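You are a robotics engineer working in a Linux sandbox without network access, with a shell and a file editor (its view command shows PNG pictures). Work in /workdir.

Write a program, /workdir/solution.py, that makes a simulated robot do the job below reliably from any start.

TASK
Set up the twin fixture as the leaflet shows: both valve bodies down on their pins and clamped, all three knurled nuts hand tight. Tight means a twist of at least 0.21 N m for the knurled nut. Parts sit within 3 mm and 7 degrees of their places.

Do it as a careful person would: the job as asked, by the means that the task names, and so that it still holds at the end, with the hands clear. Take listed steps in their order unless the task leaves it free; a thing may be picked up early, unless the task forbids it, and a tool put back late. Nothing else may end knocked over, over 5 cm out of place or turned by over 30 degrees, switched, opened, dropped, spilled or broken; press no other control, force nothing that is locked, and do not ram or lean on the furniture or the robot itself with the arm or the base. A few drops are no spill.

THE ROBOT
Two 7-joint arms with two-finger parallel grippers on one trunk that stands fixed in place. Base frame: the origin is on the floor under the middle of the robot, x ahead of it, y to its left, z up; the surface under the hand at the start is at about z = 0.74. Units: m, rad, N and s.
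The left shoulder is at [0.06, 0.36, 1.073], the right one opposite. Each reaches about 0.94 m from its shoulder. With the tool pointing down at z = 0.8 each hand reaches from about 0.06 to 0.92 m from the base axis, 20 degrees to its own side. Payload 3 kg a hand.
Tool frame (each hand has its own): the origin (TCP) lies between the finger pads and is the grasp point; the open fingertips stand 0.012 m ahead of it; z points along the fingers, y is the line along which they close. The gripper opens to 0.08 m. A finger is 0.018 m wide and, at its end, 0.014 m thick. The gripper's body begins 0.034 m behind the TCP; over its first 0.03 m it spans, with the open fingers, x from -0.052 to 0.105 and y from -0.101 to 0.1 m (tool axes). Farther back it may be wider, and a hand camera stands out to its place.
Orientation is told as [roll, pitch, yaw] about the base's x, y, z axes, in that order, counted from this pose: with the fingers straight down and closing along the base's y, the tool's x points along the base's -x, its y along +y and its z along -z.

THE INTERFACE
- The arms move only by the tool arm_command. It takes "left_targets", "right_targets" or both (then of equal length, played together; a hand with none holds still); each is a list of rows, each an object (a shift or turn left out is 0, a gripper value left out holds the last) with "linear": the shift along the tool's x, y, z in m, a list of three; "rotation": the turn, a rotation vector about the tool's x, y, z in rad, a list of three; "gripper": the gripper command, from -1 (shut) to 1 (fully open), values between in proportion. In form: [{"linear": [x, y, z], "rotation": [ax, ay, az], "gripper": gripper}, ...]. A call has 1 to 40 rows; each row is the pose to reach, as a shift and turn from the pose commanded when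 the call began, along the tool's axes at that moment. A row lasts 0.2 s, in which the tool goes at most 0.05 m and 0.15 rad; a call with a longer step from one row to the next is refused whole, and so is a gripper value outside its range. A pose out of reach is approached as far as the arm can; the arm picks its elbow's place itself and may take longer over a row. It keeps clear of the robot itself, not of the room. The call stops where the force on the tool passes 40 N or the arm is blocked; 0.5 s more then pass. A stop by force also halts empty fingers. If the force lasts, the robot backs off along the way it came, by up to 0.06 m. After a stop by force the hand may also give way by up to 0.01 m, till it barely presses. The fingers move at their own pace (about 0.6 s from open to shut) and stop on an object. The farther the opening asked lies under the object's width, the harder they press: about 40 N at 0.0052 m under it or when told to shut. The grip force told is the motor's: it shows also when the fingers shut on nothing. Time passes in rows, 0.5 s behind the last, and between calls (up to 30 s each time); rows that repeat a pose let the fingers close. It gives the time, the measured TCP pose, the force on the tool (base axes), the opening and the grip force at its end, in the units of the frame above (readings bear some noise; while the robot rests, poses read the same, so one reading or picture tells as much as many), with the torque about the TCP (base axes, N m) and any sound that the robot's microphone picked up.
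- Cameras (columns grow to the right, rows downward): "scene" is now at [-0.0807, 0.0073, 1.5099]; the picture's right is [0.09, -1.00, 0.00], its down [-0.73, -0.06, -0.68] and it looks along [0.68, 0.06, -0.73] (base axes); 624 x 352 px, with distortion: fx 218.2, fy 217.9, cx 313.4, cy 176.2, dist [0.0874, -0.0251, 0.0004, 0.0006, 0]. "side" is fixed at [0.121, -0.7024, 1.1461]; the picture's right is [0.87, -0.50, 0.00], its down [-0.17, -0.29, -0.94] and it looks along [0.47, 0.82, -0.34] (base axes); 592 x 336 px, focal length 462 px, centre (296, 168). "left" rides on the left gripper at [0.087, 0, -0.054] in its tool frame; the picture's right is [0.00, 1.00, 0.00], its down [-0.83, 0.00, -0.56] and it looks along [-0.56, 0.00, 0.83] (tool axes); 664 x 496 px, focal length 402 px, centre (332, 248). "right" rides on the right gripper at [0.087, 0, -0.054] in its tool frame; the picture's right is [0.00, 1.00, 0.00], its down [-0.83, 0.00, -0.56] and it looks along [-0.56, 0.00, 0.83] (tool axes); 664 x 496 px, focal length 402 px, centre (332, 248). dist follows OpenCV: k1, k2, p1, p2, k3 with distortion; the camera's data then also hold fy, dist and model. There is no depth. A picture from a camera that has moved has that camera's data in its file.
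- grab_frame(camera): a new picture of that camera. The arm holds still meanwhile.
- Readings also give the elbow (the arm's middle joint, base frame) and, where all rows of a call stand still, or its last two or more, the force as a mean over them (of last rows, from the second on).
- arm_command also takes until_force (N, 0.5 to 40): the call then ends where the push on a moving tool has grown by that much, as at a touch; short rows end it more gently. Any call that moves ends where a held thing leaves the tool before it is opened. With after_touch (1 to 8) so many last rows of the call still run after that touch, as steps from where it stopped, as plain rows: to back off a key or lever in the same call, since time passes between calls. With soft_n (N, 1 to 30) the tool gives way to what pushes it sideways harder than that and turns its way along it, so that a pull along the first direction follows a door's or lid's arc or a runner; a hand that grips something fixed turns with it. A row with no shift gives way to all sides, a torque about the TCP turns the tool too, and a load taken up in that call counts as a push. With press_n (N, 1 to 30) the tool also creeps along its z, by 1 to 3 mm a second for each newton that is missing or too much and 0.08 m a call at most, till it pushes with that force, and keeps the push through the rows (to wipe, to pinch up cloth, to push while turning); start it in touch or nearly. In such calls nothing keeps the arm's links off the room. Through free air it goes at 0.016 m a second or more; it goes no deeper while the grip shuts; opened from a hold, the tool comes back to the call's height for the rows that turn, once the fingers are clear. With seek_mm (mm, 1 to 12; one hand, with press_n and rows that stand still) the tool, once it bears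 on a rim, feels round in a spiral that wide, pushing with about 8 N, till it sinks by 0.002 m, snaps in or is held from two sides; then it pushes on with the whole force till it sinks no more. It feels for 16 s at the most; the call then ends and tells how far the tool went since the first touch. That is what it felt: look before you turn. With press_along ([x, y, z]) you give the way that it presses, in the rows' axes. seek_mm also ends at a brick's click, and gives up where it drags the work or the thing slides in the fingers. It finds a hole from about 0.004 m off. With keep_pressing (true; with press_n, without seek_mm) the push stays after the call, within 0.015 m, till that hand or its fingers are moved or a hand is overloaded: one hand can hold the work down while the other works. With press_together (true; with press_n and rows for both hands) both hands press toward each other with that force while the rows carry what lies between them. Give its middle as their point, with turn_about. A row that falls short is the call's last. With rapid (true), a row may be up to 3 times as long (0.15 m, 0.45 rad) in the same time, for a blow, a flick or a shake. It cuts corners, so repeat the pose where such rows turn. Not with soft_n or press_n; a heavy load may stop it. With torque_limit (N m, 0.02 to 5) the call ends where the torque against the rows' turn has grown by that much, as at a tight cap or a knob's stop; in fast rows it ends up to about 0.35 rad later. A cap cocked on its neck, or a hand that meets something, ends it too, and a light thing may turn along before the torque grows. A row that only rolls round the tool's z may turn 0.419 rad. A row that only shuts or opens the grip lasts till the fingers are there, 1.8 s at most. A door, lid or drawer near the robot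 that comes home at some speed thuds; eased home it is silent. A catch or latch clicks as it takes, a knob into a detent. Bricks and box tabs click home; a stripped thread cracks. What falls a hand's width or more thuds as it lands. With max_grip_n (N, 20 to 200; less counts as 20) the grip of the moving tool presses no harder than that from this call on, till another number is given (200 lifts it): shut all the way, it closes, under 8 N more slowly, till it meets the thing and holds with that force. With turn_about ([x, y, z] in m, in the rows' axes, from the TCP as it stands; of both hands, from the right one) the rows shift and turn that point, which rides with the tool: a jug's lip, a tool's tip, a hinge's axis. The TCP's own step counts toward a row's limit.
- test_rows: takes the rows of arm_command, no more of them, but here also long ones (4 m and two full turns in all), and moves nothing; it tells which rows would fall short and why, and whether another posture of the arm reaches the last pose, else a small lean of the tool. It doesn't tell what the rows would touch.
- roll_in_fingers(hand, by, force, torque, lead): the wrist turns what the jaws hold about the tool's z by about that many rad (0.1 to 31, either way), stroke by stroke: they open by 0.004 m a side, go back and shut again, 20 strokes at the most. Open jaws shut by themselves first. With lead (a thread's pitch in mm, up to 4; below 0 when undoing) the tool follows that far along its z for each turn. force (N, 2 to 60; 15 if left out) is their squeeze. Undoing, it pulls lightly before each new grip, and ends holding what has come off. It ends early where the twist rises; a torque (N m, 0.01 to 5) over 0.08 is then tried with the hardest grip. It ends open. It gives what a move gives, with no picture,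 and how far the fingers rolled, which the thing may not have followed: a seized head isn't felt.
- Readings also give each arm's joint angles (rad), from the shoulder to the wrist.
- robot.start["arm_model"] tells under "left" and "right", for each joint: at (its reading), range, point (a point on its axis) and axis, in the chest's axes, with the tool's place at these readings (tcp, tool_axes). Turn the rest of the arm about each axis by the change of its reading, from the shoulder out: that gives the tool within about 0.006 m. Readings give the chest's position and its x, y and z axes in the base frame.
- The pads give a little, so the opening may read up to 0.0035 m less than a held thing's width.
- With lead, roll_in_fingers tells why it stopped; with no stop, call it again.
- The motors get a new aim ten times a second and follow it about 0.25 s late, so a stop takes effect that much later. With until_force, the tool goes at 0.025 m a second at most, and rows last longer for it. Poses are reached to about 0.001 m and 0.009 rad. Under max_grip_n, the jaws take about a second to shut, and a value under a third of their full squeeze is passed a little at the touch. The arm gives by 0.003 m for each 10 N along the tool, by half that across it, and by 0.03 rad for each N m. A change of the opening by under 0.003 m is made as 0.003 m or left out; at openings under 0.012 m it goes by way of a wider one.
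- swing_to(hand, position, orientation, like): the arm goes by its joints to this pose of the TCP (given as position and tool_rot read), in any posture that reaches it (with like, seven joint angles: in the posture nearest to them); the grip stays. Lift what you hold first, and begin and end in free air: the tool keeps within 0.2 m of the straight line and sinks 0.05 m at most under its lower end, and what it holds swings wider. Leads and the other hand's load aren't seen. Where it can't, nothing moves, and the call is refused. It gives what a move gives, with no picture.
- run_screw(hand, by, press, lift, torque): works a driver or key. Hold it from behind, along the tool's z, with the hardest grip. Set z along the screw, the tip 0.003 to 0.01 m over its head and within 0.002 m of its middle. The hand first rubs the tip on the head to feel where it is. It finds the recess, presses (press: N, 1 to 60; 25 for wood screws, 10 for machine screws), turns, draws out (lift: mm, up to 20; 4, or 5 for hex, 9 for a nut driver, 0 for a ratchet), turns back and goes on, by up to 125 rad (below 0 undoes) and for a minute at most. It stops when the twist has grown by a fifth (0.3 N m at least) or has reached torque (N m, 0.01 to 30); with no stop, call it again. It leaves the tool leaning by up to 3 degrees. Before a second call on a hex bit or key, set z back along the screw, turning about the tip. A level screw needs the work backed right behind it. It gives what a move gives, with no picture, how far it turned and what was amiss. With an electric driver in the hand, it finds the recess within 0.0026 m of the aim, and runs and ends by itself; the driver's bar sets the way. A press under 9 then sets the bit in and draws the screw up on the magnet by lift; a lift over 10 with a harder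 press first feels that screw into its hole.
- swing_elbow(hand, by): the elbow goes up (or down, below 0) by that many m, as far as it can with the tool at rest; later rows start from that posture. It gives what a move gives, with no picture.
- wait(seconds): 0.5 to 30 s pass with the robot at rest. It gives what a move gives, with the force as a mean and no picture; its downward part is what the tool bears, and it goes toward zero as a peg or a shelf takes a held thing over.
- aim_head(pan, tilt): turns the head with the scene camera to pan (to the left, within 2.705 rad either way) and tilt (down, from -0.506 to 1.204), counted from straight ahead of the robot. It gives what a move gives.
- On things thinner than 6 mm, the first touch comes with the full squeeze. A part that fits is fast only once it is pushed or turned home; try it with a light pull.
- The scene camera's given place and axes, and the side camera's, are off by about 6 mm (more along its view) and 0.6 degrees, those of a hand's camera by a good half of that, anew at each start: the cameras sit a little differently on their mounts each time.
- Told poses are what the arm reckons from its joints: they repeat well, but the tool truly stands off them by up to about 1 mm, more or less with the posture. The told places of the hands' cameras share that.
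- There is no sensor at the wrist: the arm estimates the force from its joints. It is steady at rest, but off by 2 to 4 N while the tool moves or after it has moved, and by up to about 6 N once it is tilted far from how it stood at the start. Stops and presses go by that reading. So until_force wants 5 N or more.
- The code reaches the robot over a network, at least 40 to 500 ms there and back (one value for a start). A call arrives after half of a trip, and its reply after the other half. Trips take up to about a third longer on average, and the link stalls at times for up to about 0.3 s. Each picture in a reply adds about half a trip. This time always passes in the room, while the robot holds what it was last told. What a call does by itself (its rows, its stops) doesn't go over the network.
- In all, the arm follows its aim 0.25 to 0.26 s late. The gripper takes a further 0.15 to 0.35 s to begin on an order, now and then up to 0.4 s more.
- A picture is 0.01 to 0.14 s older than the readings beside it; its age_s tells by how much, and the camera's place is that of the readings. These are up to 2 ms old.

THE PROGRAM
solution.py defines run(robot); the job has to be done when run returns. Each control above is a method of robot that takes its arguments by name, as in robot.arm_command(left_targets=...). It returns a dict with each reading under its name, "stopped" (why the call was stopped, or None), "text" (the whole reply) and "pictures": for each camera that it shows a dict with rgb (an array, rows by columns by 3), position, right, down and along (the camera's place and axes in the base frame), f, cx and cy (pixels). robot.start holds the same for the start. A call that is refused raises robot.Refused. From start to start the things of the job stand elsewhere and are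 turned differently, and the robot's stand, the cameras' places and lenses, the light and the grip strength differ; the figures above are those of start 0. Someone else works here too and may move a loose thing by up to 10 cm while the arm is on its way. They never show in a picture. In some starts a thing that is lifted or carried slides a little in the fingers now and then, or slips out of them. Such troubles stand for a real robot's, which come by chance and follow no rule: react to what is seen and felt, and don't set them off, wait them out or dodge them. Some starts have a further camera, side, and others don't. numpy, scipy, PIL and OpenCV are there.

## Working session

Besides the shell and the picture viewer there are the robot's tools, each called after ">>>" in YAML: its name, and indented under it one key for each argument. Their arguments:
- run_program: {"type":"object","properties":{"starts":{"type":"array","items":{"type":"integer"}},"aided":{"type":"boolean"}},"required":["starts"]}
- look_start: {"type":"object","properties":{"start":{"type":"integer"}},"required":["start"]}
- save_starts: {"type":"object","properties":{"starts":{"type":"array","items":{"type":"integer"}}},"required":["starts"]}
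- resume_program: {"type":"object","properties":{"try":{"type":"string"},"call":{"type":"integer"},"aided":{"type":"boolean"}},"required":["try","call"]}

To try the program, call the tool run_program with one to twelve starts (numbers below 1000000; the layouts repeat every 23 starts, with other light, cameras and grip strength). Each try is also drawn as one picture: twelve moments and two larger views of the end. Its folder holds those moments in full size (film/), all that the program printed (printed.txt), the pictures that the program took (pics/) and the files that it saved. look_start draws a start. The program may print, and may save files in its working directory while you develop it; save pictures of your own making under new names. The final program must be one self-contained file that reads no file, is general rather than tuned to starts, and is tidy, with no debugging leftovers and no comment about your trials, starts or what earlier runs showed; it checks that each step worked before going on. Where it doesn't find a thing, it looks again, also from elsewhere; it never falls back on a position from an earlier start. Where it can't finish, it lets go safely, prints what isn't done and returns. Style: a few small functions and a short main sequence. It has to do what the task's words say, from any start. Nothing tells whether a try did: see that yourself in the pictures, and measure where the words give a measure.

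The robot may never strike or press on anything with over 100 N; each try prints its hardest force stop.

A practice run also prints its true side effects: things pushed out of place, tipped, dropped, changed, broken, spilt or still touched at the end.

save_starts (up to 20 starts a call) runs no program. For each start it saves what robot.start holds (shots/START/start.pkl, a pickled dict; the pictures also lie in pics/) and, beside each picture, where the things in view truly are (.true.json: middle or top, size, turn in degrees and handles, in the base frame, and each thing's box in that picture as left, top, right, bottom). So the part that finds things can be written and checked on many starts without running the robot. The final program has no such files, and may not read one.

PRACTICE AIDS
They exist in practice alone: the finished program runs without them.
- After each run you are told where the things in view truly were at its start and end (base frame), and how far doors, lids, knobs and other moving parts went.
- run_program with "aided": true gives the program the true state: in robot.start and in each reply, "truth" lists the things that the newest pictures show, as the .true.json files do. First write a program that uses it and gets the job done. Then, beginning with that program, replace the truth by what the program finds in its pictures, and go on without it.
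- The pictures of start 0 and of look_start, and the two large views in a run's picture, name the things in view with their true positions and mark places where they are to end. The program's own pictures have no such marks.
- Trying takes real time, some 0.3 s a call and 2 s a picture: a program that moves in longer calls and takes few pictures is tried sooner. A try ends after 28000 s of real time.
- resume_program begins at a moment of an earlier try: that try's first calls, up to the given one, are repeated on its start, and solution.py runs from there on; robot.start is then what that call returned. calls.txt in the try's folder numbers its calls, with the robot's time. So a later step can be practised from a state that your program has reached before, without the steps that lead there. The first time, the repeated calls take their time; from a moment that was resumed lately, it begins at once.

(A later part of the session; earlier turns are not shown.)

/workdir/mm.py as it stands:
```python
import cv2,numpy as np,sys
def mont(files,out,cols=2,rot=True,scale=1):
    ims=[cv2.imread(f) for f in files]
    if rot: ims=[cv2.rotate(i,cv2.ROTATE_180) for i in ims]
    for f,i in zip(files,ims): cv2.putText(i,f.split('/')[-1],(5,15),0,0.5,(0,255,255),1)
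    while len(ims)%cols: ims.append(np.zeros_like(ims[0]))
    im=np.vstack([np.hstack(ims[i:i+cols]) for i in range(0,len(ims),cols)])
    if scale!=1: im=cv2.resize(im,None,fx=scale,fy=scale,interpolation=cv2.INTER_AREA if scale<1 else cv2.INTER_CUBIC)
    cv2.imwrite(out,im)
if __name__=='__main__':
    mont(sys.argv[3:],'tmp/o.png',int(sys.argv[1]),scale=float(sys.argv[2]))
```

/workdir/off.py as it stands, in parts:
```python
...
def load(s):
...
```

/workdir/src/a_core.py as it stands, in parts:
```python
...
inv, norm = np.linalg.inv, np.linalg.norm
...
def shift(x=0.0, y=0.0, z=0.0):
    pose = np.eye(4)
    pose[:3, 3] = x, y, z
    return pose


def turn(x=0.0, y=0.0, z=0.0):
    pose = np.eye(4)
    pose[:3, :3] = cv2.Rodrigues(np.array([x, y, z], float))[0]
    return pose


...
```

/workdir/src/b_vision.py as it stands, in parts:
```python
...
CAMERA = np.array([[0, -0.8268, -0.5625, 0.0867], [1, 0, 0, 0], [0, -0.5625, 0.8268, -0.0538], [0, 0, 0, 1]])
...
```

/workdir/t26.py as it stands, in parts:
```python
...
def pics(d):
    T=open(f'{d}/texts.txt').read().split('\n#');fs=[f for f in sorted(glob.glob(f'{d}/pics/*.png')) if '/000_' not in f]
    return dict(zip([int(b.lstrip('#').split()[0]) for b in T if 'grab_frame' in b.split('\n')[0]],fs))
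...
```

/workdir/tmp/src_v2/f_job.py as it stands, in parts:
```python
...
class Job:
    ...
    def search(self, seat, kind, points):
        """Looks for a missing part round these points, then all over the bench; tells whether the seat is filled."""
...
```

```bash
cd /workdir && cat t16.py && sed -n 60,140p runs/014_start1/printed.txt | grep -v "seated False" | cut -c1-260; ls runs/014_start1/*.b64
```

```text
from t14 import *
import zlib,base64
def state(path):
    d=pickle.loads(zlib.decompress(base64.b64decode(open(path).read())));B=Bench.__new__(Bench);B.__dict__=d
    B.loose=[Part(KINDS[k],p,sc) for k,p,sc in B.loose];B.placed=[Part(KINDS[k],p,sc) for k,p,sc in B.placed];return B
def draw(B,out='tmp/o.png'):
    m=B.heights().tight;im=cv2.applyColorMap(np.clip(np.sqrt(np.clip(m-B.z,0,1))*700,0,255).astype(np.uint8),cv2.COLORMAP_JET)[::-1,::-1]
    cv2.imwrite(out,im)
if __name__=='__main__':
    B=state(sys.argv[1]);draw(B)
    print([(p.kind.name[:4],(p.middle*1e3).round(),round(p.score,2)) for p in B.loose])
    kind=STEPS[len(B.placed)][0];H=[Hand(R,'left'),Hand(R,'right')]
    for p in B.of(kind):
        maps=B.heights(without=p);tools,widths,costs=holds(kind)
        for h in H:
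            P=(p.pose@variants(kind)@tools[:,None]);W=np.broadcast_to(widths[:,None],P.shape[:2]).ravel();P=P.reshape(-1,4,4)
            ok=np.isfinite(h.strain(P));print(h.name,ok.sum())
            f,r=h.room(P[ok],np.minimum(W[ok]+PLAY,OPEN),maps.tight,maps)
            o=np.argsort(-np.minimum(f,r))[:12]
            for i in o:
                Q=P[ok][i];w=np.stack(h.wrist(Q),-2)
                print(desc(h,Q),f'w{W[ok][i]*1e3:.0f} fingers {f[i]*1e3:.1f} hand {gaps(Q,HAND,maps.roomy)*1e3:.1f} wrist',(w[:,2]-WRIST_RADIUS-maps.wide[cells(w)])*1e3)
#160 t516 locating pin STOPOVER right c73.7 w34 (0.601,0.234,0.019) y161 p15 st0.707 w1.2 -> (0.529,-0.122,0.019) y45 p-0 st0.451 w-0.5
#162 t525    located [0.8 1.3 0. ] 0.6deg sc 0.86 loose 15  true [(array([-1. ,  0.8, -0.6]), -20.0, 90)]
locating pin: something is in the way
#171 t550    search -> False [(array([794.4, 281.2, 749.6]), 0.7, 0), (array([601.3, 234. , 749.6]), 0.69, 0)] TRUE [([0.69, -0.072, 0.765], 0), ([0.601, 0.236, 0.749], 90), ([0.794, 0.283, 0.749], 90), ([0.69, -0.028, 0.765], 180)]
#172 t550 locating pin STOPOVER left c73.8 w34 (0.601,0.234,0.019) y161 p15 st0.439 w-2.5 -> (0.530,-0.119,0.019) y-90 p-0 st0.593 w0.0
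#174 t587    located [0.1 1.2 0. ] 0.9deg sc 0.79 loose 15  true [(array([-0.5,  0.9, -0.6]), -20.0, 90)]
locating pin: something is in the way
#182 t607    search -> False [(array([794.4, 281.2, 749.6]), 0.7, 0), (array([601.3, 234.3, 749.6]), 0.68, 0)] TRUE [([0.69, -0.072, 0.765], 0), ([0.601, 0.236, 0.749], 90), ([0.794, 0.283, 0.749], 90), ([0.69, -0.028, 0.765], 180)]
#184 t642 locating pin STOPOVER right c76.3 w34 (0.601,0.234,0.019) y-20 p-15 st0.707 w-2.0 -> (0.610,-0.199,0.019) y90 p-0 st0.497 w0.5
locating pin: it is not where it was seen
#195 t676    search -> False [(array([794.4, 281.2, 749.6]), 0.7, 0), (array([601.2, 233.9, 749.6]), 0.67, 0)] TRUE [([0.69, -0.072, 0.765], 0), ([0.601, 0.236, 0.749], 90), ([0.794, 0.283, 0.749], 90), ([0.69, -0.028, 0.765], 180)]
#196 t676 heel post STOPOVER left c2.2 w16 (0.635,0.233,0.040) y-48 p-0 st0.508 w0.2 -> (0.491,0.479,0.040) y-30 p-0 st0.369 w-0.0
#198 t711    located [ 0.  -0.9  0. ] 0.0deg sc 1.00 loose 15  true [(array([-0.9,  0.5, -1.2]), -127.0, 0)]
#203 t722    in hand [ 0.3 -0.6  0. ] [-0.6 -0.6 -0. ] sc 0.89 w 15.1  true [(array([-1.3,  1.2, -0.1]), -110.0, 1)]
#204 t725    feel True [-0.4  0.1 -0.2] F [0.1, 0.3, -0.1]
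#207 t727 locating pin STOPOVER left c73.4 w34 (0.605,0.233,0.018) y-19 p5 st0.500 w0.7 -> (0.610,-0.203,0.018) y-90 p-10 st0.685 w0.0
locating pin: it is not where it was seen
#217 t778    search -> False [(array([794.4, 281.2, 749.6]), 0.7, 0), (array([601.3, 234. , 749.6]), 0.69, 0)] TRUE [([0.69, -0.072, 0.765], 0), ([0.601, 0.236, 0.749], 90), ([0.794, 0.283, 0.749], 90), ([0.69, -0.028, 0.765], 180)]
#218 t778 locating pin STOPOVER left c77.2 w34 (0.606,0.232,0.015) y160 p-15 st0.538 w-2.5 -> (0.532,-0.120,0.017) y-135 p15 st0.598 w-0.8
locating pin: it is not where it was seen
#229 t837    search -> False [(array([794.4, 281.2, 749.6]), 0.7, 0), (array([601.3, 234. , 749.6]), 0.71, 0)] TRUE [([0.69, -0.072, 0.765], 0), ([0.601, 0.236, 0.749], 90), ([0.794, 0.283, 0.749], 90), ([0.69, -0.028, 0.765], 180)]
#230 t837 valve body STOPOVER left c3.2 w70 (0.563,0.228,0.019) y-18 p-0 st0.445 w0.7 -> (0.811,0.479,0.019) y-90 p-0 st0.681 w-0.9
#232 t872    located [-0.2 -0.1  0. ] 0.2deg sc 1.00 loose 15  true [(array([-0.4,  1.4, -0.7]), -108.0, 0)]
#237 t883    in hand [-0.5  0.7 -0.5] [-0.3 -0.   0.3] sc 0.83 w 69.7  true [(array([-0.5,  0.4, -1.1]), -180.0, 0)]
#238 t886    feel True [-0.1  0.3 -0. ] F [-1.0, 0.3, -0.2]
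#242 t914 locating pin STOPOVER right c15.3 w18 (0.598,0.226,0.017) y70 p-30 st0.647 w-0.4 -> (0.641,0.054,0.046) y135 p60 st0.642 w1.0
#244 t923    located [0.8 0.3 0. ] 0.0deg sc 0.80 loose 15  true [(array([-1.1,  1.7, -0.6]), -20.0, 90)]
#249 t936    in hand [ 0.7 -0.1 -0.1] [-0.   0.  -0.1] sc 0.72 w 16.4  true [(array([-1.1, -0.1, -1.4]), 22.0, 180)]
#250 t939    feel True [-0.1  1.4  0.3] F [-1.1, 1.8, 3.7]
#253 t942 locating pin right c0.7 w8 (0.647,0.049,0.058) y90 p-0 st0.631 w0.2 -> (0.691,0.027,0.046) y75 p-0 st0.657 w-0.0
#255 t947    located [-0.5 -0.4  0. ] 0.0deg sc 0.83 loose 15  true [(array([-1. ,  0.4, -0.7]), 22.0, 180)]
#260 t956    in hand [ 0.5  0.1 -0. ] [ 0.   0.3 -0. ] sc 0.57 w 6.7  true [(array([-0.9,  0.2, -0.2]), 8.0, 180)]
#261 t960    feel False [ 1.2  1.1 -0.7] F [-0.1, 1.8, 6.7]
#264 t963    seated True [ 0.9 -0.4  0. ] 0.65  true [(array([-0.5,  1. , -0.7]), 8.0, 180)]
#271 t1002    search -> False [(array([794.6, 281.5, 749.6]), 0.74, 0)] TRUE [([0.69, -0.072, 0.765], 0), ([0.69, 0.028, 0.765], 180), ([0.794, 0.283, 0.749], 90), ([0.69, -0.028, 0.765], 180)]
#277 t1032    search -> False [(array([794.6, 281.3, 749.6]), 0.71, 0)] TRUE [([0.69, -0.072, 0.765], 0), ([0.69, 0.028, 0.765], 180), ([0.794, 0.283, 0.749], 90), ([0.69, -0.028, 0.765], 180)]
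#283 t1061    search -> False [(array([794.6, 281.4, 749.6]), 0.72, 0)] TRUE [([0.69, -0.072, 0.765], 0), ([0.69, 0.028, 0.765], 180), ([0.794, 0.283, 0.749], 90), ([0.69, -0.028, 0.765], 180)]
#289 t1088    search -> False [(array([794.5, 281.3, 749.6]), 0.69, 0)] TRUE [([0.69, -0.072, 0.765], 0), ([0.69, 0.028, 0.765], 180), ([0.794, 0.283, 0.749], 90), ([0.69, -0.028, 0.765], 180)]
#295 t1118    search -> False [(array([794.8, 281.3, 749.6]), 0.74, 0)] TRUE [([0.69, -0.072, 0.765], 0), ([0.69, 0.028, 0.765], 180), ([0.794, 0.283, 0.749], 90), ([0.69, -0.028, 0.765], 180)]
#301 t1150    search -> False [(array([794.5, 281.3, 749.6]), 0.7, 0)] TRUE [([0.69, -0.072, 0.765], 0), ([0.69, 0.028, 0.765], 180), ([0.794, 0.283, 0.749], 90), ([0.69, -0.028, 0.765], 180)]
#307 t1181    search -> False [(array([794.4, 281.6, 749.6]), 0.71, 0)] TRUE [([0.69, -0.072, 0.765], 0), ([0.69, 0.028, 0.765], 180), ([0.794, 0.283, 0.749], 90), ([0.69, -0.028, 0.765], 180)]
#313 t1213    search -> False [(array([794.8, 281.2, 749.6]), 0.72, 0)] TRUE [([0.69, -0.072, 0.765], 0), ([0.69, 0.028, 0.765], 180), ([0.794, 0.283, 0.749], 90), ([0.69, -0.028, 0.765], 180)]
runs/014_start1/state_0035.b64
runs/014_start1/state_0048.b64
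runs/014_start1/state_0064.b64
runs/014_start1/state_0079.b64
runs/014_start1/state_0100.b64
runs/014_start1/state_0111.b64
runs/014_start1/state_0123.b64
runs/014_start1/state_0135.b64
runs/014_start1/state_0147.b64
runs/014_start1/state_0158.b64
runs/014_start1/state_0171.b64
runs/014_start1/state_0182.b64
runs/014_start1/state_0195.b64
runs/014_start1/state_0206.b64
runs/014_start1/state_0217.b64
runs/014_start1/state_0229.b64
runs/014_start1/state_0240.b64
runs/014_start1/state_0252.b64
runs/014_start1/state_0264.b64
runs/014_start1/state_0271.b64
runs/014_start1/state_0277.b64
runs/014_start1/state_0283.b64
runs/014_start1/state_0289.b64
runs/014_start1/state_0295.b64
runs/014_start1/state_0301.b64
runs/014_start1/state_0307.b64
runs/014_start1/state_0313.b64
runs/014_start1/state_0319.b64
runs/014_start1/state_0325.b64
runs/014_start1/state_0331.b64
```

```bash
cd /workdir && cat > t27.py <<'EOF'
from t26 import *
d='runs/014_start1';P=pics(d)
ks=[k for k in P if 136<k<142 or 148<k<152 or 184<k<188 or 207<k<211 or 264<k<272];print(ks)
for n in ks: cv2.imwrite(f'tmp/a{n}.png',cv2.imread(P[n]))
os.system('python3 mm.py 3 0.8 '+' '.join(f'tmp/a{n}.png' for n in ks[:9]))
EOF
python3 t27.py
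```

```text
[139, 150, 186, 209, 267, 269, 271]
```

View /workdir/tmp/o.png

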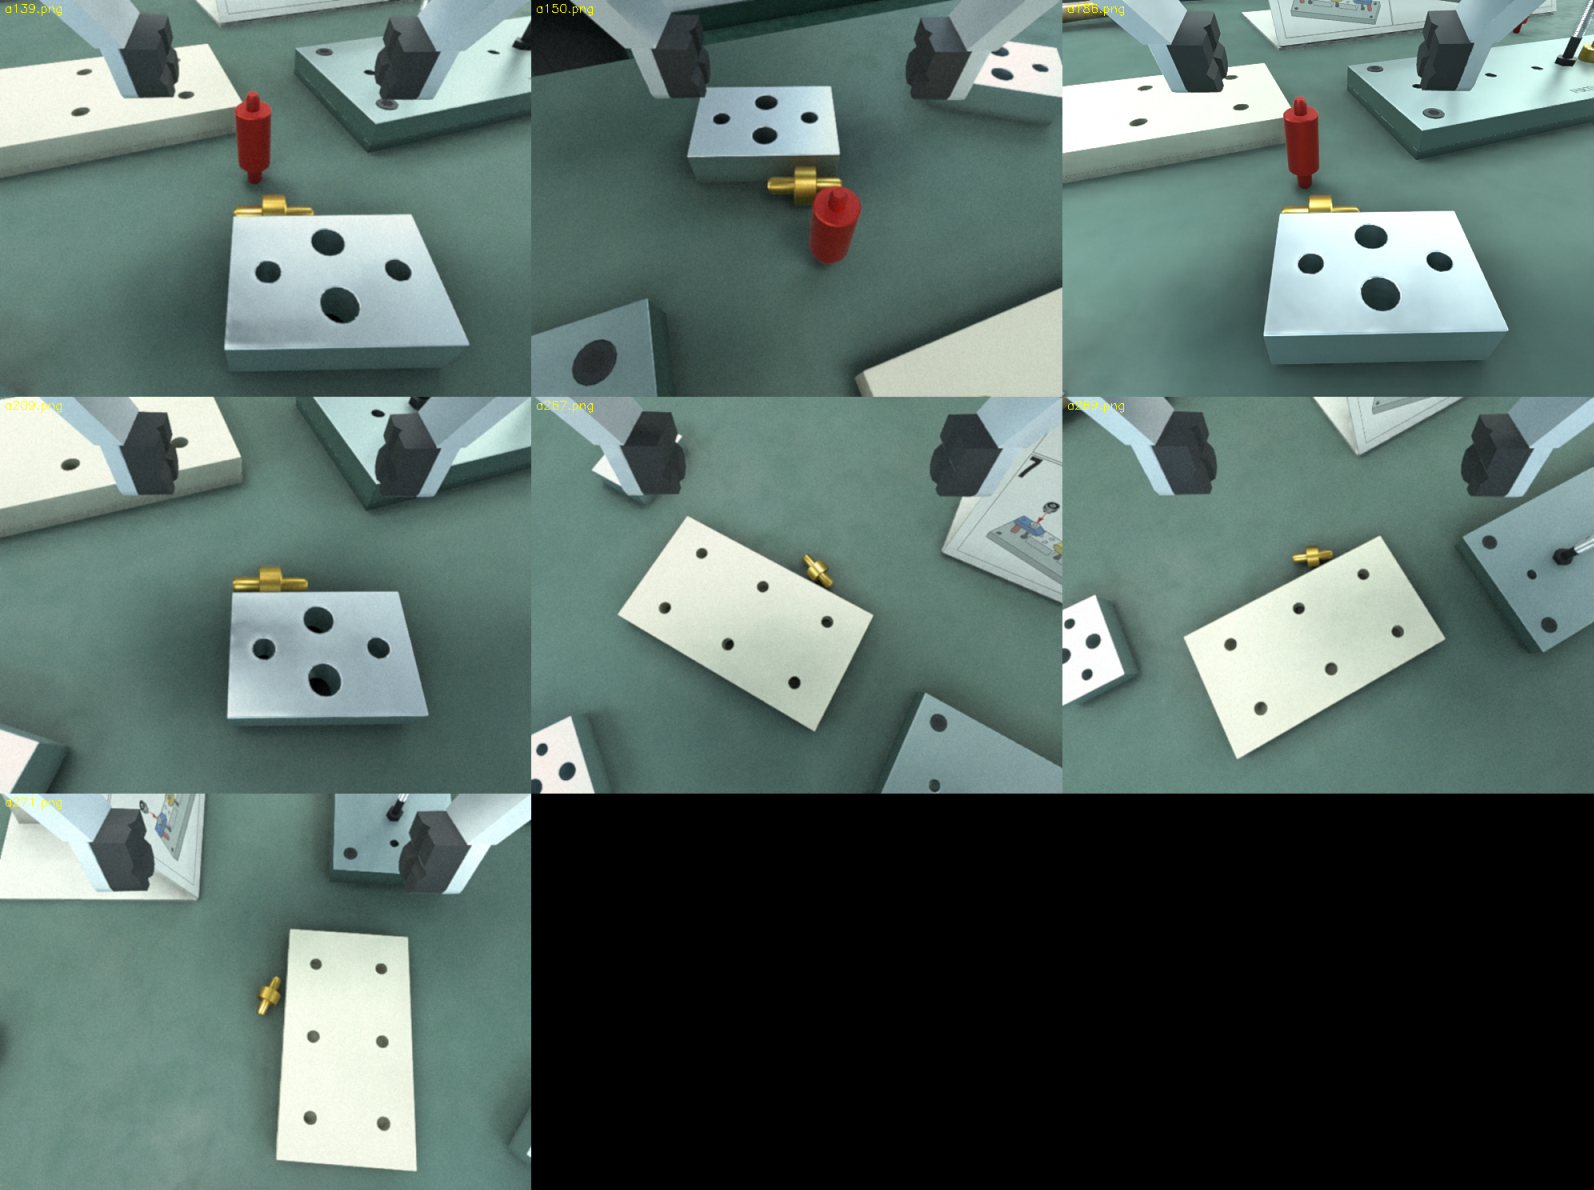

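```bash
cd /workdir && grep -h -A2 "test:" runs/014_*/printed.txt | grep -v "^--" | cut -c1-260 | head -50; python3 - <<'EOF'
import pickle
s=pickle.load(open('/workdir/shots/0/start.pkl','rb'))
for a in('left','right'):
    m=s['arm_model'][a]
    print(a,{k:(v if k!='joints' else [(j['range']) for j in v]) for k,v in m.items()} if isinstance(m,dict) else m)
EOF
cat t14.py | head -30; cat t17.py
```

```text
#279 t809    test: right hand would fall short: row 8, 9 (row 8: joint 7 at its end (1 is at the shoulder); short by 0.047 m and 2.147 rad; another posture of the arm reaches the last pose)
#281 t809 knurled nut STOPOVER right c1.5 w30 (0.748,-0.237,0.018) y14 p-0 st0.621 w-0.7 -> (0.530,0.220,0.018) y120 p-0 st0.668 w0.4
#283 t819    located [-0.6  0.8  0. ] 0.0deg sc 0.55 loose 1  true [(array([ 1.3,  0.1, -0.6]), 81.0, 0)]
#85 t203    test: left hand would fall short: row 3, 4 (row 3: the arm is stretched; short by 0.011 m and 0.244 rad; another posture of the arm reaches the last pose)
#86 t203    test: left hand would fall short: row 3, 4 (row 3: the arm is stretched; short by 0.011 m and 0.244 rad; another posture of the arm reaches the last pose)
#87 t203    test: left hand would fall short: row 3 (row 3: the arm is stretched; short by 0.008 m and 0.14 rad; another posture of the arm reaches the last pose)
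#88 t203    test: left hand would fall short: row 3 (row 3: the arm is stretched; short by 0.004 m and 0.052 rad; another posture of the arm reaches the last pose)
#89 t203 locating pin STOPOVER left c8.3 w8 (0.830,0.023,0.039) y-60 p-25 st0.701 w0.2 -> (0.539,-0.007,0.039) y-75 p-25 st0.472 w0.1
#91 t215    located [-1.3  0.5  0. ] 0.0deg sc 0.88 loose 14  true [(array([ 0.8,  0.1, -0.6]), 110.0, 0)]
#192 t447    test: right hand would fall short: row 9, 10 (row 9: joint 7 at its end (1 is at the shoulder); short by 0.004 m and 0.209 rad; another posture of the arm reaches the last pose)
#194 t447 strap clamp STOPOVER right c2.5 w26 (0.706,-0.541,0.015) y37 p-0 st0.594 w0.1 -> (0.579,0.070,0.015) y-180 p-0 st0.597 w1.7
#196 t456    located [-0.7  0.3  0. ] 0.2deg sc 0.90 loose 8  true [(array([ 1.3, -0.2, -0.6]), -143.0, 0)]
#205 t475    test: right hand would fall short: row 6, 7, 8, 9 (row 6: joint 7 at its end (1 is at the shoulder); short by 0.0 m and 1.326 rad; another posture of the arm reaches the last pose)
#206 t475    test: right hand would fall short: row 6, 7 (row 6: joint 7 at its end (1 is at the shoulder); short by 0.0 m and 1.326 rad; another posture of the arm reaches the last pose)
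#207 t475    test: right hand would fall short: row 6, 7, 8, 9 (row 6: joint 7 at its end (1 is at the shoulder); short by 0.001 m and 1.239 rad; another posture of the arm reaches the last pose)
#208 t475    test: right hand would fall short: row 6, 7 (row 6: joint 7 at its end (1 is at the shoulder); short by 0.001 m and 1.239 rad; another posture of the arm reaches the last pose)
#209 t475    test: right hand would fall short: row 6, 7, 8, 9 (row 6: joint 7 at its end (1 is at the shoulder); short by 0.001 m and 1.187 rad; another posture of the arm reaches the last pose)
#210 t475    test: right hand would fall short: row 6, 7 (row 6: joint 7 at its end (1 is at the shoulder); short by 0.001 m and 1.187 rad; another posture of the arm reaches the last pose)
#211 t475    test: right hand would fall short: row 6, 7, 8, 9 (row 6: joint 2, 7 at its end (1 is at the shoulder); short by 0.002 m and 1.396 rad; another posture of the arm reaches the last pose)
#212 t475    test: right hand would fall short: row 6, 7 (row 6: joint 2, 7 at its end (1 is at the shoulder); short by 0.002 m and 1.396 rad; another posture of the arm reaches the last pose)
#213 t475    test: right hand would fall short: row 6, 7, 8, 9 (row 6: joint 2, 7 at its end (1 is at the shoulder); short by 0.0 m and 1.326 rad; another posture of the arm reaches the last pose)
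#214 t475    test: right hand would fall short: row 6, 7 (row 6: joint 2, 7 at its end (1 is at the shoulder); short by 0.0 m and 1.326 rad; another posture of the arm reaches the last pose)
#215 t475    test: right hand would fall short: row 8, 9, 10 (row 8: joint 7 at its end (1 is at the shoulder); short by 0.017 m and 1.606 rad; another posture of the arm reaches the last pose)
#217 t475 strap clamp STOPOVER right c2.6 w26 (0.612,-0.205,0.015) y78 p-0 st0.498 w0.3 -> (0.620,-0.490,0.015) y135 p-0 st0.499 w1.8
#219 t488    located [-0.1  0.2  0. ] 0.0deg sc 0.98 loose 8  true [(array([ 0.5, -0.1, -0.6]), -102.0, 0)]
#37 t83    test: right hand would fall short: row 6, 7, 8, 9 (row 6: joint 7 at its end (1 is at the shoulder); short by 0.019 m and 0.925 rad; another posture of the arm reaches the last pose)
#38 t83    test: right hand would fall short: row 6, 7 (row 6: joint 7 at its end (1 is at the shoulder); short by 0.019 m and 0.925 rad; another posture of the arm reaches the last pose)
#39 t83 locating pin right c3.8 w8 (0.836,-0.108,0.038) y165 p10 st0.706 w1.8 -> (0.740,-0.121,0.046) y90 p10 st0.651 w0.4
#41 t91    located [-1.5  1.7  0. ] 0.0deg sc 0.88 loose 17  true [(array([-0.4,  0.6, -1.4]), -57.0, 0)]
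#199 t358    test: right hand would fall short: row 7, 8, 9, 10 (row 7: joint 2, 7 at its end (1 is at the shoulder); short by 0.021 m and 1.152 rad; another posture of the arm reaches the last pose)
#200 t358    test: right hand would fall short: row 7, 8 (row 7: joint 2, 7 at its end (1 is at the shoulder); short by 0.021 m and 1.152 rad; another posture of the arm reaches the last pose)
#201 t358 locating pin STOPOVER left c15.7 w18 (0.398,0.080,0.015) y-180 p-30 st0.454 w-1.7 -> (0.544,0.073,0.043) y-105 p60 st0.578 w-0.5
#203 t369    located [-2.8 -1.1  0. ] 0.7deg sc 0.70 loose 14  true [(array([3.4, 0.1, 1.8]), 91.0, 90)]
left {'at': [0.27175, -0.24574, 0.12898, 2.37557, 0.037, 1.00967, 0.37734], 'range': [[-2.86234, 2.86234], [-1.72788, 1.72788], [-2.86234, 2.86234], [0.10472, 3.03687], [-2.86234, 2.86234], [-0.57596, 3.12414], [-3.64774, 2.07694]], 'point': [[0.06, 0.36, 0.0], [0.06, 0.36, 0.0], [-0.0141, 0.3806, 0.3065], [0.0595, 0.3491, 0.3264], [0.4015, 0.2103, 0.192], [0.4015, 0.2103, 0.192], [0.4833, 0.1779, 0.0851]], 'axis': [[0.0, 0.0, -1.0], [0.2684, 0.9633, 0.0], [0.2344, -0.0653, -0.9699], [0.3864, 0.9218, 0.0313], [-0.7873, 0.312, 0.5317], [0.3684, 0.9297, 0.0], [-0.0004, 0.0001, 1.0]], 'slides': [False, False, False, False, False, False, False], 'tcp': [0.4834, 0.1779, -0.0149], 'tool_axes': [[-1.0, 0.0001, -0.0004], [0.0001, 1.0, -0.0001], [0.0004, -0.0001, -1.0]]}
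right {'at': [0.32795, -0.15882, 0.09791, 2.40227, 0.0199, 0.89815, 0.4126], 'range': [[-2.86234, 2.86234], [-1.72788, 1.72788], [-2.86234, 2.86234], [0.10472, 3.03687], [-2.86234, 2.86234], [-0.57596, 3.12414], [-3.64774, 2.07694]], 'point': [[0.06, -0.36, 0.0], [0.06, -0.36, 0.0], [0.0127, -0.3761, 0.312], [0.0868, -0.3423, 0.325], [0.4083, -0.1999, 0.15], [0.4083, -0.1999, 0.15], [0.4889, -0.1647, 0.043]], 'axis': [[0.0, 0.0, 1.0], [-0.3221, 0.9467, 0.0], [-0.1497, -0.0509, 0.9874], [-0.412, 0.9111, -0.0155], [0.7162, 0.3133, -0.6236], [-0.4007, 0.9162, 0.0001], [-0.0007, -0.0002, -1.0]], 'slides': [False, False, False, False, False, False, False], 'tcp': [0.4888, -0.1647, -0.057], 'tool_axes': [[-1.0, 0.0003, 0.0007], [0.0003, 1.0, -0.0002], [-0.0007, -0.0002, -1.0]]}
from off import *
class R:
    start=pickle.load(open('shots/0/start.pkl','rb'))
def desc(h,p):return f'({p[0,3]:.3f},{p[1,3]:.3f},{p[2,3]-.74:.3f}) yaw {np.degrees(wrap(yaw_of(p))):4.0f} pitch {np.degrees(np.arctan2(p[2,0],-p[2,2])):3.0f} st {h.stretch(p):.3f} w {wrap(yaw_of(p)-h.bearing(p)):.1f}'
def bench(s):
    f=f'tmp/bench_{s}.pkl'
    V,cal=load(s)
    if os.path.exists(f):
        B=Bench.__new__(Bench);B.__dict__=pickle.load(open(f,'rb'));B.loose=[Part(KINDS[k],p,sc) for k,p,sc in B.loose];return B
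    B=Bench(cal['left'][1],V,[]);d=dict(B.__dict__);d['loose']=[(KINDS.index(p.kind),p.pose,p.score) for p in B.loose];pickle.dump(d,open(f,'wb'));return B
if __name__=='__main__':
  for k in KINDS:print(k.name,len(holds(k)[0]),end='; ')
  for s in map(int,sys.argv[1:]):
    B=bench(s);H=[Hand(R,'left'),Hand(R,'right')];print('==',s,B.fixture[:2,3])
    for kind,y,z,yaw in STEPS:
        seat=Part(kind,B.fixture@shift(0,y*MM,z*MM)@turn(z=yaw));goal=Part(kind,raised(seat.pose,LET_GO.get(kind,0)))
        for i in range(4):
            t0=time.time();P=sorted(B.of(kind),key=lambda p:p.middle[1])
            try:m=next_move(B,H,P,goal)
            except Failed:m=None
            if m is None:print('NO PLAN',kind.name,[p.middle for p in P]);break
            if m.cost>2 or m.goal is not goal:print(f'{kind.name[:6]} {"" if m.goal is goal else "STOP"} {m.hand.name[0]} c{m.cost:.1f} w{m.width*1e3:.0f}',desc(m.hand,m.take),'->',desc(m.hand,m.give),f'{time.time()-t0:.1f}s')
            B.loose.remove(m.part)
            if m.goal is goal:break
            B.loose.append(m.goal)
        B.placed.append(seat)
from t16 import *
B=state(sys.argv[1]);H=[Hand(R,'left'),Hand(R,'right')]
kind,y,z,yaw=STEPS[len(B.placed)];seat=Part(kind,B.fixture@shift(0,y*MM,z*MM)@turn(z=yaw));goal=Part(kind,raised(seat.pose,LET_GO.get(kind,0)))
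for i in range(4):
    t0=time.time();m=next_move(B,H,B.of(kind),goal)
    print(f'{m.part.kind.name[:6]} {"" if m.goal is goal else "STOP"} {m.hand.name[0]} c{m.cost:.1f} w{m.width*1e3:.0f}',desc(m.hand,m.take),'->',desc(m.hand,m.give),f'{time.time()-t0:.1f}s')
    B.loose.remove(m.part)
    if m.goal is goal:break
    B.loose.append(m.goal)
```

```bash
cd /workdir && grep -l "row 6: joint 2, 7" runs/014_*/printed.txt; python3 - <<'EOF'
import re,glob,numpy as np
np.set_printoptions(suppress=True,precision=2,linewidth=200)
T=open('/workdir/runs/014_start21/texts.txt').read().split('\n#')
print(T[203][:1500]); print(T[204][:1500])
EOF
```

```text
runs/014_start17/printed.txt
204 arm_command {'right_targets': 1, 'max_grip_n': 40}
clock: 416.9
left_position: [0.3503, 0.5791, 1.0811]
left_tool_rot: [-0.002, 0.0, -0.004]
left_force: [-0.4, -1.1, 1.5]
left_mean force: [-0.34, -1.1, 1.44]
left_wrist_torque: [0.38, -0.03, -0.28]
left_width: 0.0796
left_finger_force: 0.0
left_joint angles: [-0.471, -0.592, -0.161, 2.606, -0.098, 1.124, -0.565]
left_elbow: [-0.043, 0.322, 1.3809]
right_position: [0.6044, -0.249, 0.7527]
right_tool_rot: [0.002, -0.004, -1.564]
right_force: [-1.7, -0.6, -1.1]
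right_mean force: [-1.69, -0.62, -1.32]
right_wrist_torque: [0.12, -0.17, 0.12]
right_width: 0.0256
right_finger_force: 35.2
right_joint angles: [0.084, 0.611, 0.101, 2.15, -0.164, 0.386, 1.883]
right_elbow: [0.307, -0.331, 1.2848]
right joints allow a turn about the tool's z of: [1.047, -6.109]
chest position: [-0.0002, -0.0, 1.0731]
chest axes: [[1.0, 0.0, 0.0], [0.0, 1.0, 0.0], [0.0, 0.0, 1.0]]
head pan, tilt: [0.056, 0.777]
205 arm_command {'right_targets': 30}
clock: 423.6
left_position: [0.3504, 0.5791, 1.0811]
left_tool_rot: [-0.002, 0.0, -0.004]
left_force: [-1.1, -1.7, 1.6]
left_wrist_torque: [0.38, -0.13, -0.21]
left_width: 0.0796
left_finger_force: 0.0
left_joint angles: [-0.471, -0.592, -0.161, 2.606, -0.098, 1.124, -0.565]
left_elbow: [-0.043, 0.322, 1.3809]
right_position: [0.7387, -0.1607, 0.8413]
right_tool_rot: [-0.002, 0.002, 1.569]
right_force: [0.0, -0.3, -1.4]
right_wrist_torque: [0.0, -0.02, 0.09]
right_width: 0.0256
right_finger_force: 34.8
right_joint angles: [-0.211, 0.894, 0.634, 1.508, -0.609, 0.942, -0.96]
right_elbow: [0.3521, -0.3719, 1.2187]
right joints allow a turn about the tool's z of: [3.665, -2.793]
chest position: [-0.0002, -0.0, 1.0731]
chest axes: [[1.0, 0.0, 0.0], [0.0, 1.0, 0.0], [0.0, 0.0, 1.0]]
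head pan, tilt: [0.056, 0.777]
```

```bash
cd /workdir && sed -n '/^#18[0-9] /,/^#23[0-9] /p' runs/014_start17/printed.txt | grep -v "test:" | cut -c1-200 | head -20; python3 - <<'EOF'
import re,glob,numpy as np
T=open('/workdir/runs/014_start17/texts.txt').read().split('\n#')
for b in T[188:226]:
    h=b.split('\n')[0]
    m=re.search(r'right_position: (.*)\nright_tool_rot: (.*)',b);j=re.search(r'right_joint angles: (.*)\nright_elbow: (.*)',b)
    if m and j: print(h[:50],m[1],m[2],j[1],j[2])
EOF
```

```text
#180 t420 bridge clamp right c0.2 w26 (0.573,-0.391,0.019) y84 p-0 st0.439 w0.7 -> (0.739,-0.050,0.064) y90 p-0 st0.662 w0.4
#182 t426    located [-0.6  0.   0. ] 0.3deg sc 1.00 loose 9  true [(array([ 0.7,  0.1, -1.1]), -96.0, 0)]
#187 t438    in hand [ 0.2  0.5 -0.1] [0.1 0.5 0.1] sc 0.81 w 25.7  true [(array([ 0.7, -0.5, -0.3]), -90.0, 0)]
#188 t444    feel True [-0.1 -0.3  1.6] F [0.2, -0.2, 1.2]
#191 t447    seated True [-0.2  0.2 -0.1] 0.89  true [(array([ 0.6, -0.1, -1.1]), -90.0, 0)]
#194 t447 strap clamp STOPOVER right c2.5 w26 (0.706,-0.541,0.015) y37 p-0 st0.594 w0.1 -> (0.579,0.070,0.015) y-180 p-0 st0.597 w1.7
#196 t456    located [-0.7  0.3  0. ] 0.2deg sc 0.90 loose 8  true [(array([ 1.3, -0.2, -0.6]), -143.0, 0)]
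#201 t468    in hand [ 0.2  0.1 -0.1] [0.1 0.4 0.2] sc 0.68 w 25.7  true [(array([ 0.5, -0.2, -0.2]), -1.0, 0)]
#202 t472    feel False [-0.6 -0.  -0.3] F [-0.3, -2.2, 4.1]
#217 t475 strap clamp STOPOVER right c2.6 w26 (0.612,-0.205,0.015) y78 p-0 st0.498 w0.3 -> (0.620,-0.490,0.015) y135 p-0 st0.499 w1.8
#219 t488    located [-0.1  0.2  0. ] 0.0deg sc 0.98 loose 8  true [(array([ 0.5, -0.1, -0.6]), -102.0, 0)]
#224 t498    in hand [ 0.1 -0.   0.1] [ 0.1  0.4 -0.2] sc 0.76 w 25.7  true [(array([ 0.9, -0.5, -0.6]), -45.0, 0)]
#225 t501    feel True [-0.2 -0.3 -0.3] F [0.6, -0.9, 1.7]
#228 t504 strap clamp right c0.5 w26 (0.620,-0.490,0.015) y-45 p-0 st0.499 w-1.3 -> (0.739,-0.161,0.065) y90 p-0 st0.623 w0.5
#230 t511    located [0.5 0.3 0. ] 0.2deg sc 0.92 loose 8  true [(array([ 0.7, -0.2, -0.6]), -45.0, 0)]
189 arm_command {'right_targets': 1, 'max_grip_n': [0.7399, -0.0513, 0.8063] [0.002, -0.009, 1.571] [0.332, 0.965, 0.131, 1.279, -0.126, 0.904, -1.087] [0.346, -0.25, 1.186]
190 arm_command {'right_targets': 4} [0.7402, -0.0513, 0.8654] [0.003, -0.009, 1.571] [0.323, 0.866, 0.143, 1.297, -0.119, 0.986, -1.089] [0.3349, -0.2561, 1.215]
195 arm_command {'right_targets': 23} [0.707, -0.5418, 0.8136] [0.003, -0.002, 0.644] [-0.178, 0.723, -0.106, 1.705, 0.112, 0.721, -0.986] [0.325, -0.417, 1.2559]
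197 arm_command {'right_targets': 1} [0.7065, -0.5422, 0.7949] [0.003, -0.002, 0.644] [-0.183, 0.759, -0.101, 1.698, 0.113, 0.693, -0.988] [0.3311, -0.4191, 1.2459]
198 arm_command {'right_targets': 9, 'until_force' [0.7066, -0.5419, 0.7545] [0.003, -0.002, 0.644] [-0.192, 0.843, -0.091, 1.669, 0.119, 0.639, -0.99] [0.3441, -0.423, 1.222]
199 arm_command {'right_targets': 1, 'max_grip_n': [0.7066, -0.5424, 0.7548] [0.002, -0.002, 0.644] [-0.192, 0.841, -0.091, 1.669, 0.117, 0.637, -0.99] [0.3441, -0.423, 1.222]
200 arm_command {'right_targets': 27} [0.5824, 0.0694, 0.7665] [-0.003, -0.002, 3.133] [0.304, 0.894, 0.433, 1.637, -0.51, 0.726, -2.15] [0.3289, -0.239, 1.2129]
202 arm_command {'right_targets': 10, 'until_force [0.5803, 0.0694, 0.7546] [0.003, -0.002, -3.133] [0.328, 0.909, 0.407, 1.63, -0.503, 0.71, -2.168] [0.33, -0.2342, 1.207]
203 arm_command {'right_targets': 1, 'max_grip_n': [0.5802, 0.0694, 0.7546] [0.005, -0.002, -3.133] [0.328, 0.909, 0.407, 1.63, -0.503, 0.714, -2.168] [0.33, -0.2342, 1.207]
204 arm_command {'right_targets': 3} [0.5798, 0.0691, 0.8114] [0.005, -0.002, -3.135] [0.291, 0.798, 0.454, 1.676, -0.466, 0.784, -2.185] [0.3158, -0.245, 1.2411]
218 arm_command {'right_targets': 19} [0.6137, -0.2054, 0.8143] [0.002, -0.002, 1.369] [0.145, 0.499, 0.12, 2.119, -0.11, 0.529, -1.021] [0.2789, -0.3179, 1.3112]
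220 arm_command {'right_targets': 1} [0.6124, -0.2056, 0.7947] [0.002, -0.002, 1.359] [0.152, 0.541, 0.112, 2.114, -0.119, 0.492, -1.007] [0.2891, -0.316, 1.301]
221 arm_command {'right_targets': 9, 'until_force' [0.6123, -0.2058, 0.7544] [0.002, -0.002, 1.359] [0.162, 0.639, 0.098, 2.086, -0.136, 0.424, -0.995] [0.3099, -0.3109, 1.278]
222 arm_command {'right_targets': 1, 'max_grip_n': [0.6122, -0.2059, 0.7544] [0.002, -0.002, 1.359] [0.162, 0.639, 0.098, 2.086, -0.136, 0.424, -0.995] [0.3099, -0.3109, 1.278]
223 arm_command {'right_targets': 15} [0.6189, -0.4915, 0.7663] [-0.002, -0.002, 2.351] [-0.506, 0.628, 0.251, 2.086, -0.323, 0.464, -2.361] [0.289, -0.4631, 1.282]
225 arm_command {'right_targets': 9, 'until_force' [0.6211, -0.4908, 0.7544] [0.003, -0.007, 2.349] [-0.494, 0.661, 0.241, 2.061, -0.333, 0.463, -2.351] [0.296, -0.4649, 1.2731]
226 arm_command {'right_targets': 1, 'max_grip_n': [0.6211, -0.4908, 0.7545] [0.003, -0.007, 2.349] [-0.494, 0.661, 0.241, 2.061, -0.333, 0.463, -2.351] [0.296, -0.4649, 1.2731]
```

```bash
cd /workdir && python3 - <<'EOF'
import re,glob,numpy as np
rows=[]
for d in sorted(glob.glob('runs/014_*')):
    T=open(d+'/texts.txt').read().split('\n#');last={}
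    for b in T:
        h=b.split('\n')[0]
        for a in('left','right'):
            j=re.search(a+r'_joint angles: (.*)',b)
            if not j:continue
            q=np.array(eval(j[1]));r=np.array(eval(re.search(a+r'_tool_rot: (.*)',b)[1]));p=np.array(eval(re.search(a+r'_position: (.*)',b)[1]))
            if a in last and abs(q[6]-last[a][0][6])>3.3:print(d,h,a,last[a][0][6],q[6],last[a][1][2],r[2])
            if a not in last or abs(q-last[a][0]).max()>0.05:
                s=1 if a=='left' else -1
                if np.hypot(r[0],r[1])<0.15:
                    w=(r[2]-(np.arctan2(p[1]-0.36*s,p[0]-0.06)-s*np.pi/4)+np.pi)%(2*np.pi)-np.pi
                    rows.append((s,p[0],p[1]*s,w*s,q[6],q[6]+0.785-w*s))
            last[a]=(q,r)
R=np.array(rows)
for s in(1,-1):
    A=R[R[:,0]==s];print(s,len(A),np.percentile(A[:,5],[0,1,10,50,90,99,100]).round(2))
    for lo,hi in((-.3,-.1),(-.1,.1),(.1,.3),(.3,.7)):
        for xl,xh in((.3,.55),(.55,.7),(.7,.9)):
            B=A[(A[:,2]>lo)&(A[:,2]<hi)&(A[:,1]>xl)&(A[:,1]<xh)]
            if len(B):print('  y',lo,hi,'x',xl,xh,len(B),np.percentile(B[:,5],[2,50,98]).round(2))
EOF
```

```text
runs/014_start1 153 arm_command {'left_targets': 40} left -3.142 0.531 2.798 0.504
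runs/014_start1 177 arm_command {'left_targets': 38} left -2.993 0.569 2.801 0.504
runs/014_start1 223 arm_command {'left_targets': 40} left -2.911 0.635 2.801 0.504
1 759 [-5.83 -0.74 -0.41  0.14  0.41  0.9   0.91]
  y -0.3 -0.1 x 0.3 0.55 28 [-0.51  0.24  0.42]
  y -0.3 -0.1 x 0.55 0.7 15 [-0.46  0.08  0.39]
  y -0.1 0.1 x 0.3 0.55 68 [-0.77  0.24  0.53]
  y -0.1 0.1 x 0.55 0.7 125 [-0.55  0.14  0.47]
  y -0.1 0.1 x 0.7 0.9 46 [-0.04  0.17  0.4 ]
  y 0.1 0.3 x 0.3 0.55 66 [-0.74  0.04  0.51]
  y 0.1 0.3 x 0.55 0.7 176 [-0.66  0.15  0.51]
  y 0.1 0.3 x 0.7 0.9 18 [0.02 0.13 0.26]
  y 0.3 0.7 x 0.3 0.55 148 [-0.61  0.11  0.9 ]
  y 0.3 0.7 x 0.55 0.7 36 [-2.04 -0.03  0.27]
  y 0.3 0.7 x 0.7 0.9 31 [-0.2   0.12  0.29]
-1 583 [-0.76 -0.54 -0.14  0.09  0.43  0.9   5.99]
  y -0.3 -0.1 x 0.3 0.55 20 [-0.11  0.18  0.52]
  y -0.3 -0.1 x 0.55 0.7 36 [-0.06  0.09  0.32]
  y -0.1 0.1 x 0.3 0.55 19 [-0.14  0.29  0.56]
  y -0.1 0.1 x 0.55 0.7 143 [-0.39  0.08  0.51]
  y -0.1 0.1 x 0.7 0.9 40 [-0.11  0.08  0.25]
  y 0.1 0.3 x 0.3 0.55 42 [-0.48  0.17  1.58]
  y 0.1 0.3 x 0.55 0.7 38 [-0.18  0.15  0.55]
  y 0.1 0.3 x 0.7 0.9 68 [-0.19  0.09  0.48]
  y 0.3 0.7 x 0.3 0.55 121 [-0.62  0.14  0.91]
  y 0.3 0.7 x 0.55 0.7 30 [-0.22  0.08  0.56]
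  y 0.3 0.7 x 0.7 0.9 25 [-0.19 -0.02  0.41]
```

```bash
cd /workdir && cat > t29.py <<'EOF'
from t26 import *
for d in sorted(glob.glob('runs/014_*')):
    P=pics(d);T=open(f'{d}/texts.txt').read().split('\n#');D=[];A=[];dt=[]
    for n,f in P.items():
        b=T[n-2];arm='left' if 'left' in f else 'right'
        if 'arm_command' not in b.split('\n')[0]:continue
        p=np.array(eval(re.search(arm+r'_position: (.*)',b)[1]));j=json.load(open(f[:-4]+'.json'))
        axes=np.array([j['right'],j['down'],j['along']]).T;told=shift(*j['position'])@turn(*Rotation.from_matrix(axes).as_rotvec());tool=told@inv(CAMERA)
        D.append((tool[:3,3]-p)*1e3);A.append(j.get('age_s',0))
        m=re.search(r'clock: (.*)',T[n-1])
        if m:dt.append(float(m[1])-float(re.search(r'clock: (.*)',b)[1]))
    D=np.array(D);print(d,np.percentile(norm(D,axis=1),[50,90,100]),'first12',norm(D[:16],axis=1).round(1),np.mean(A).round(2),np.median(dt).round(2) if dt else None)
EOF
python3 t29.py
```

```text
runs/014_start1 [0.89 1.23 1.91] first12 [0.8 1.2 1.1 1.1 1.3 1.2 1.9 0.9 1.2 1.  1.2 1.4 1.8 1.  0.9 1.1] 0.03 None
runs/014_start10 [0.86 1.12 1.44] first12 [0.7 0.6 0.7 0.5 0.5 1.4 0.8 1.  0.6 0.9 0.9 1.1 0.8 0.4 0.2 1.1] 0.03 None
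runs/014_start11 [0.71 1.02 2.91] first12 [0.7 1.6 1.7 0.6 1.  0.8 1.3 0.7 1.1 0.7 0.7 1.  0.8 0.6 0.6 0.4] 0.11 None
runs/014_start14 [0.88 1.17 1.67] first12 [1.  1.1 1.  1.4 1.2 1.3 1.  0.9 1.1 1.7 1.1 0.9 1.2 0.8 0.6 0.7] 0.08 None
runs/014_start17 [0.92 1.28 1.48] first12 [0.6 1.3 1.  0.6 1.2 1.5 1.3 1.  1.2 1.2 1.  1.  0.3 0.8 0.7 0.5] 0.03 None
runs/014_start2 [0.77 1.08 1.54] first12 [0.6 1.1 0.9 0.8 0.5 0.8 0.7 1.  1.  0.9 0.6 1.5 0.8 0.9 0.8 0.4] 0.04 None
runs/014_start21 [0.88 1.18 1.49] first12 [0.6 0.5 0.9 0.4 1.4 0.9 0.7 0.9 1.1 1.1 1.1 0.4 0.8 0.4 0.6 0.8] 0.03 None
runs/014_start3 [0.74 1.08 1.51] first12 [1.5 0.8 1.1 1.2 1.5 0.9 0.9 1.1 1.5 1.3 0.9 0.9 0.7 0.9 1.1 0.6] 0.08 None
runs/014_start4 [0.85 1.19 1.87] first12 [0.6 1.1 1.2 0.7 1.  0.8 1.2 1.4 1.2 1.1 1.4 0.9 0.2 0.8 1.  0.3] 0.04 None
runs/014_start5 [0.73 1.1  1.43] first12 [0.5 0.6 0.7 0.7 1.  1.  0.8 1.  0.8 1.  0.5 0.7 0.1 0.6 0.6 0.6] 0.08 None
runs/014_start7 [0.73 0.95 1.51] first12 [1.  1.5 0.7 0.4 0.9 0.9 0.7 0.7 0.3 0.8 0.6 0.9 0.9 1.2 0.7 1.2] 0.03 None
runs/014_start9 [0.87 1.14 1.57] first12 [1.2 0.8 1.2 0.7 1.6 1.  0.9 1.1 0.9 1.1 1.1 0.8 1.1 0.7 1.  0.6] 0.1 None
```

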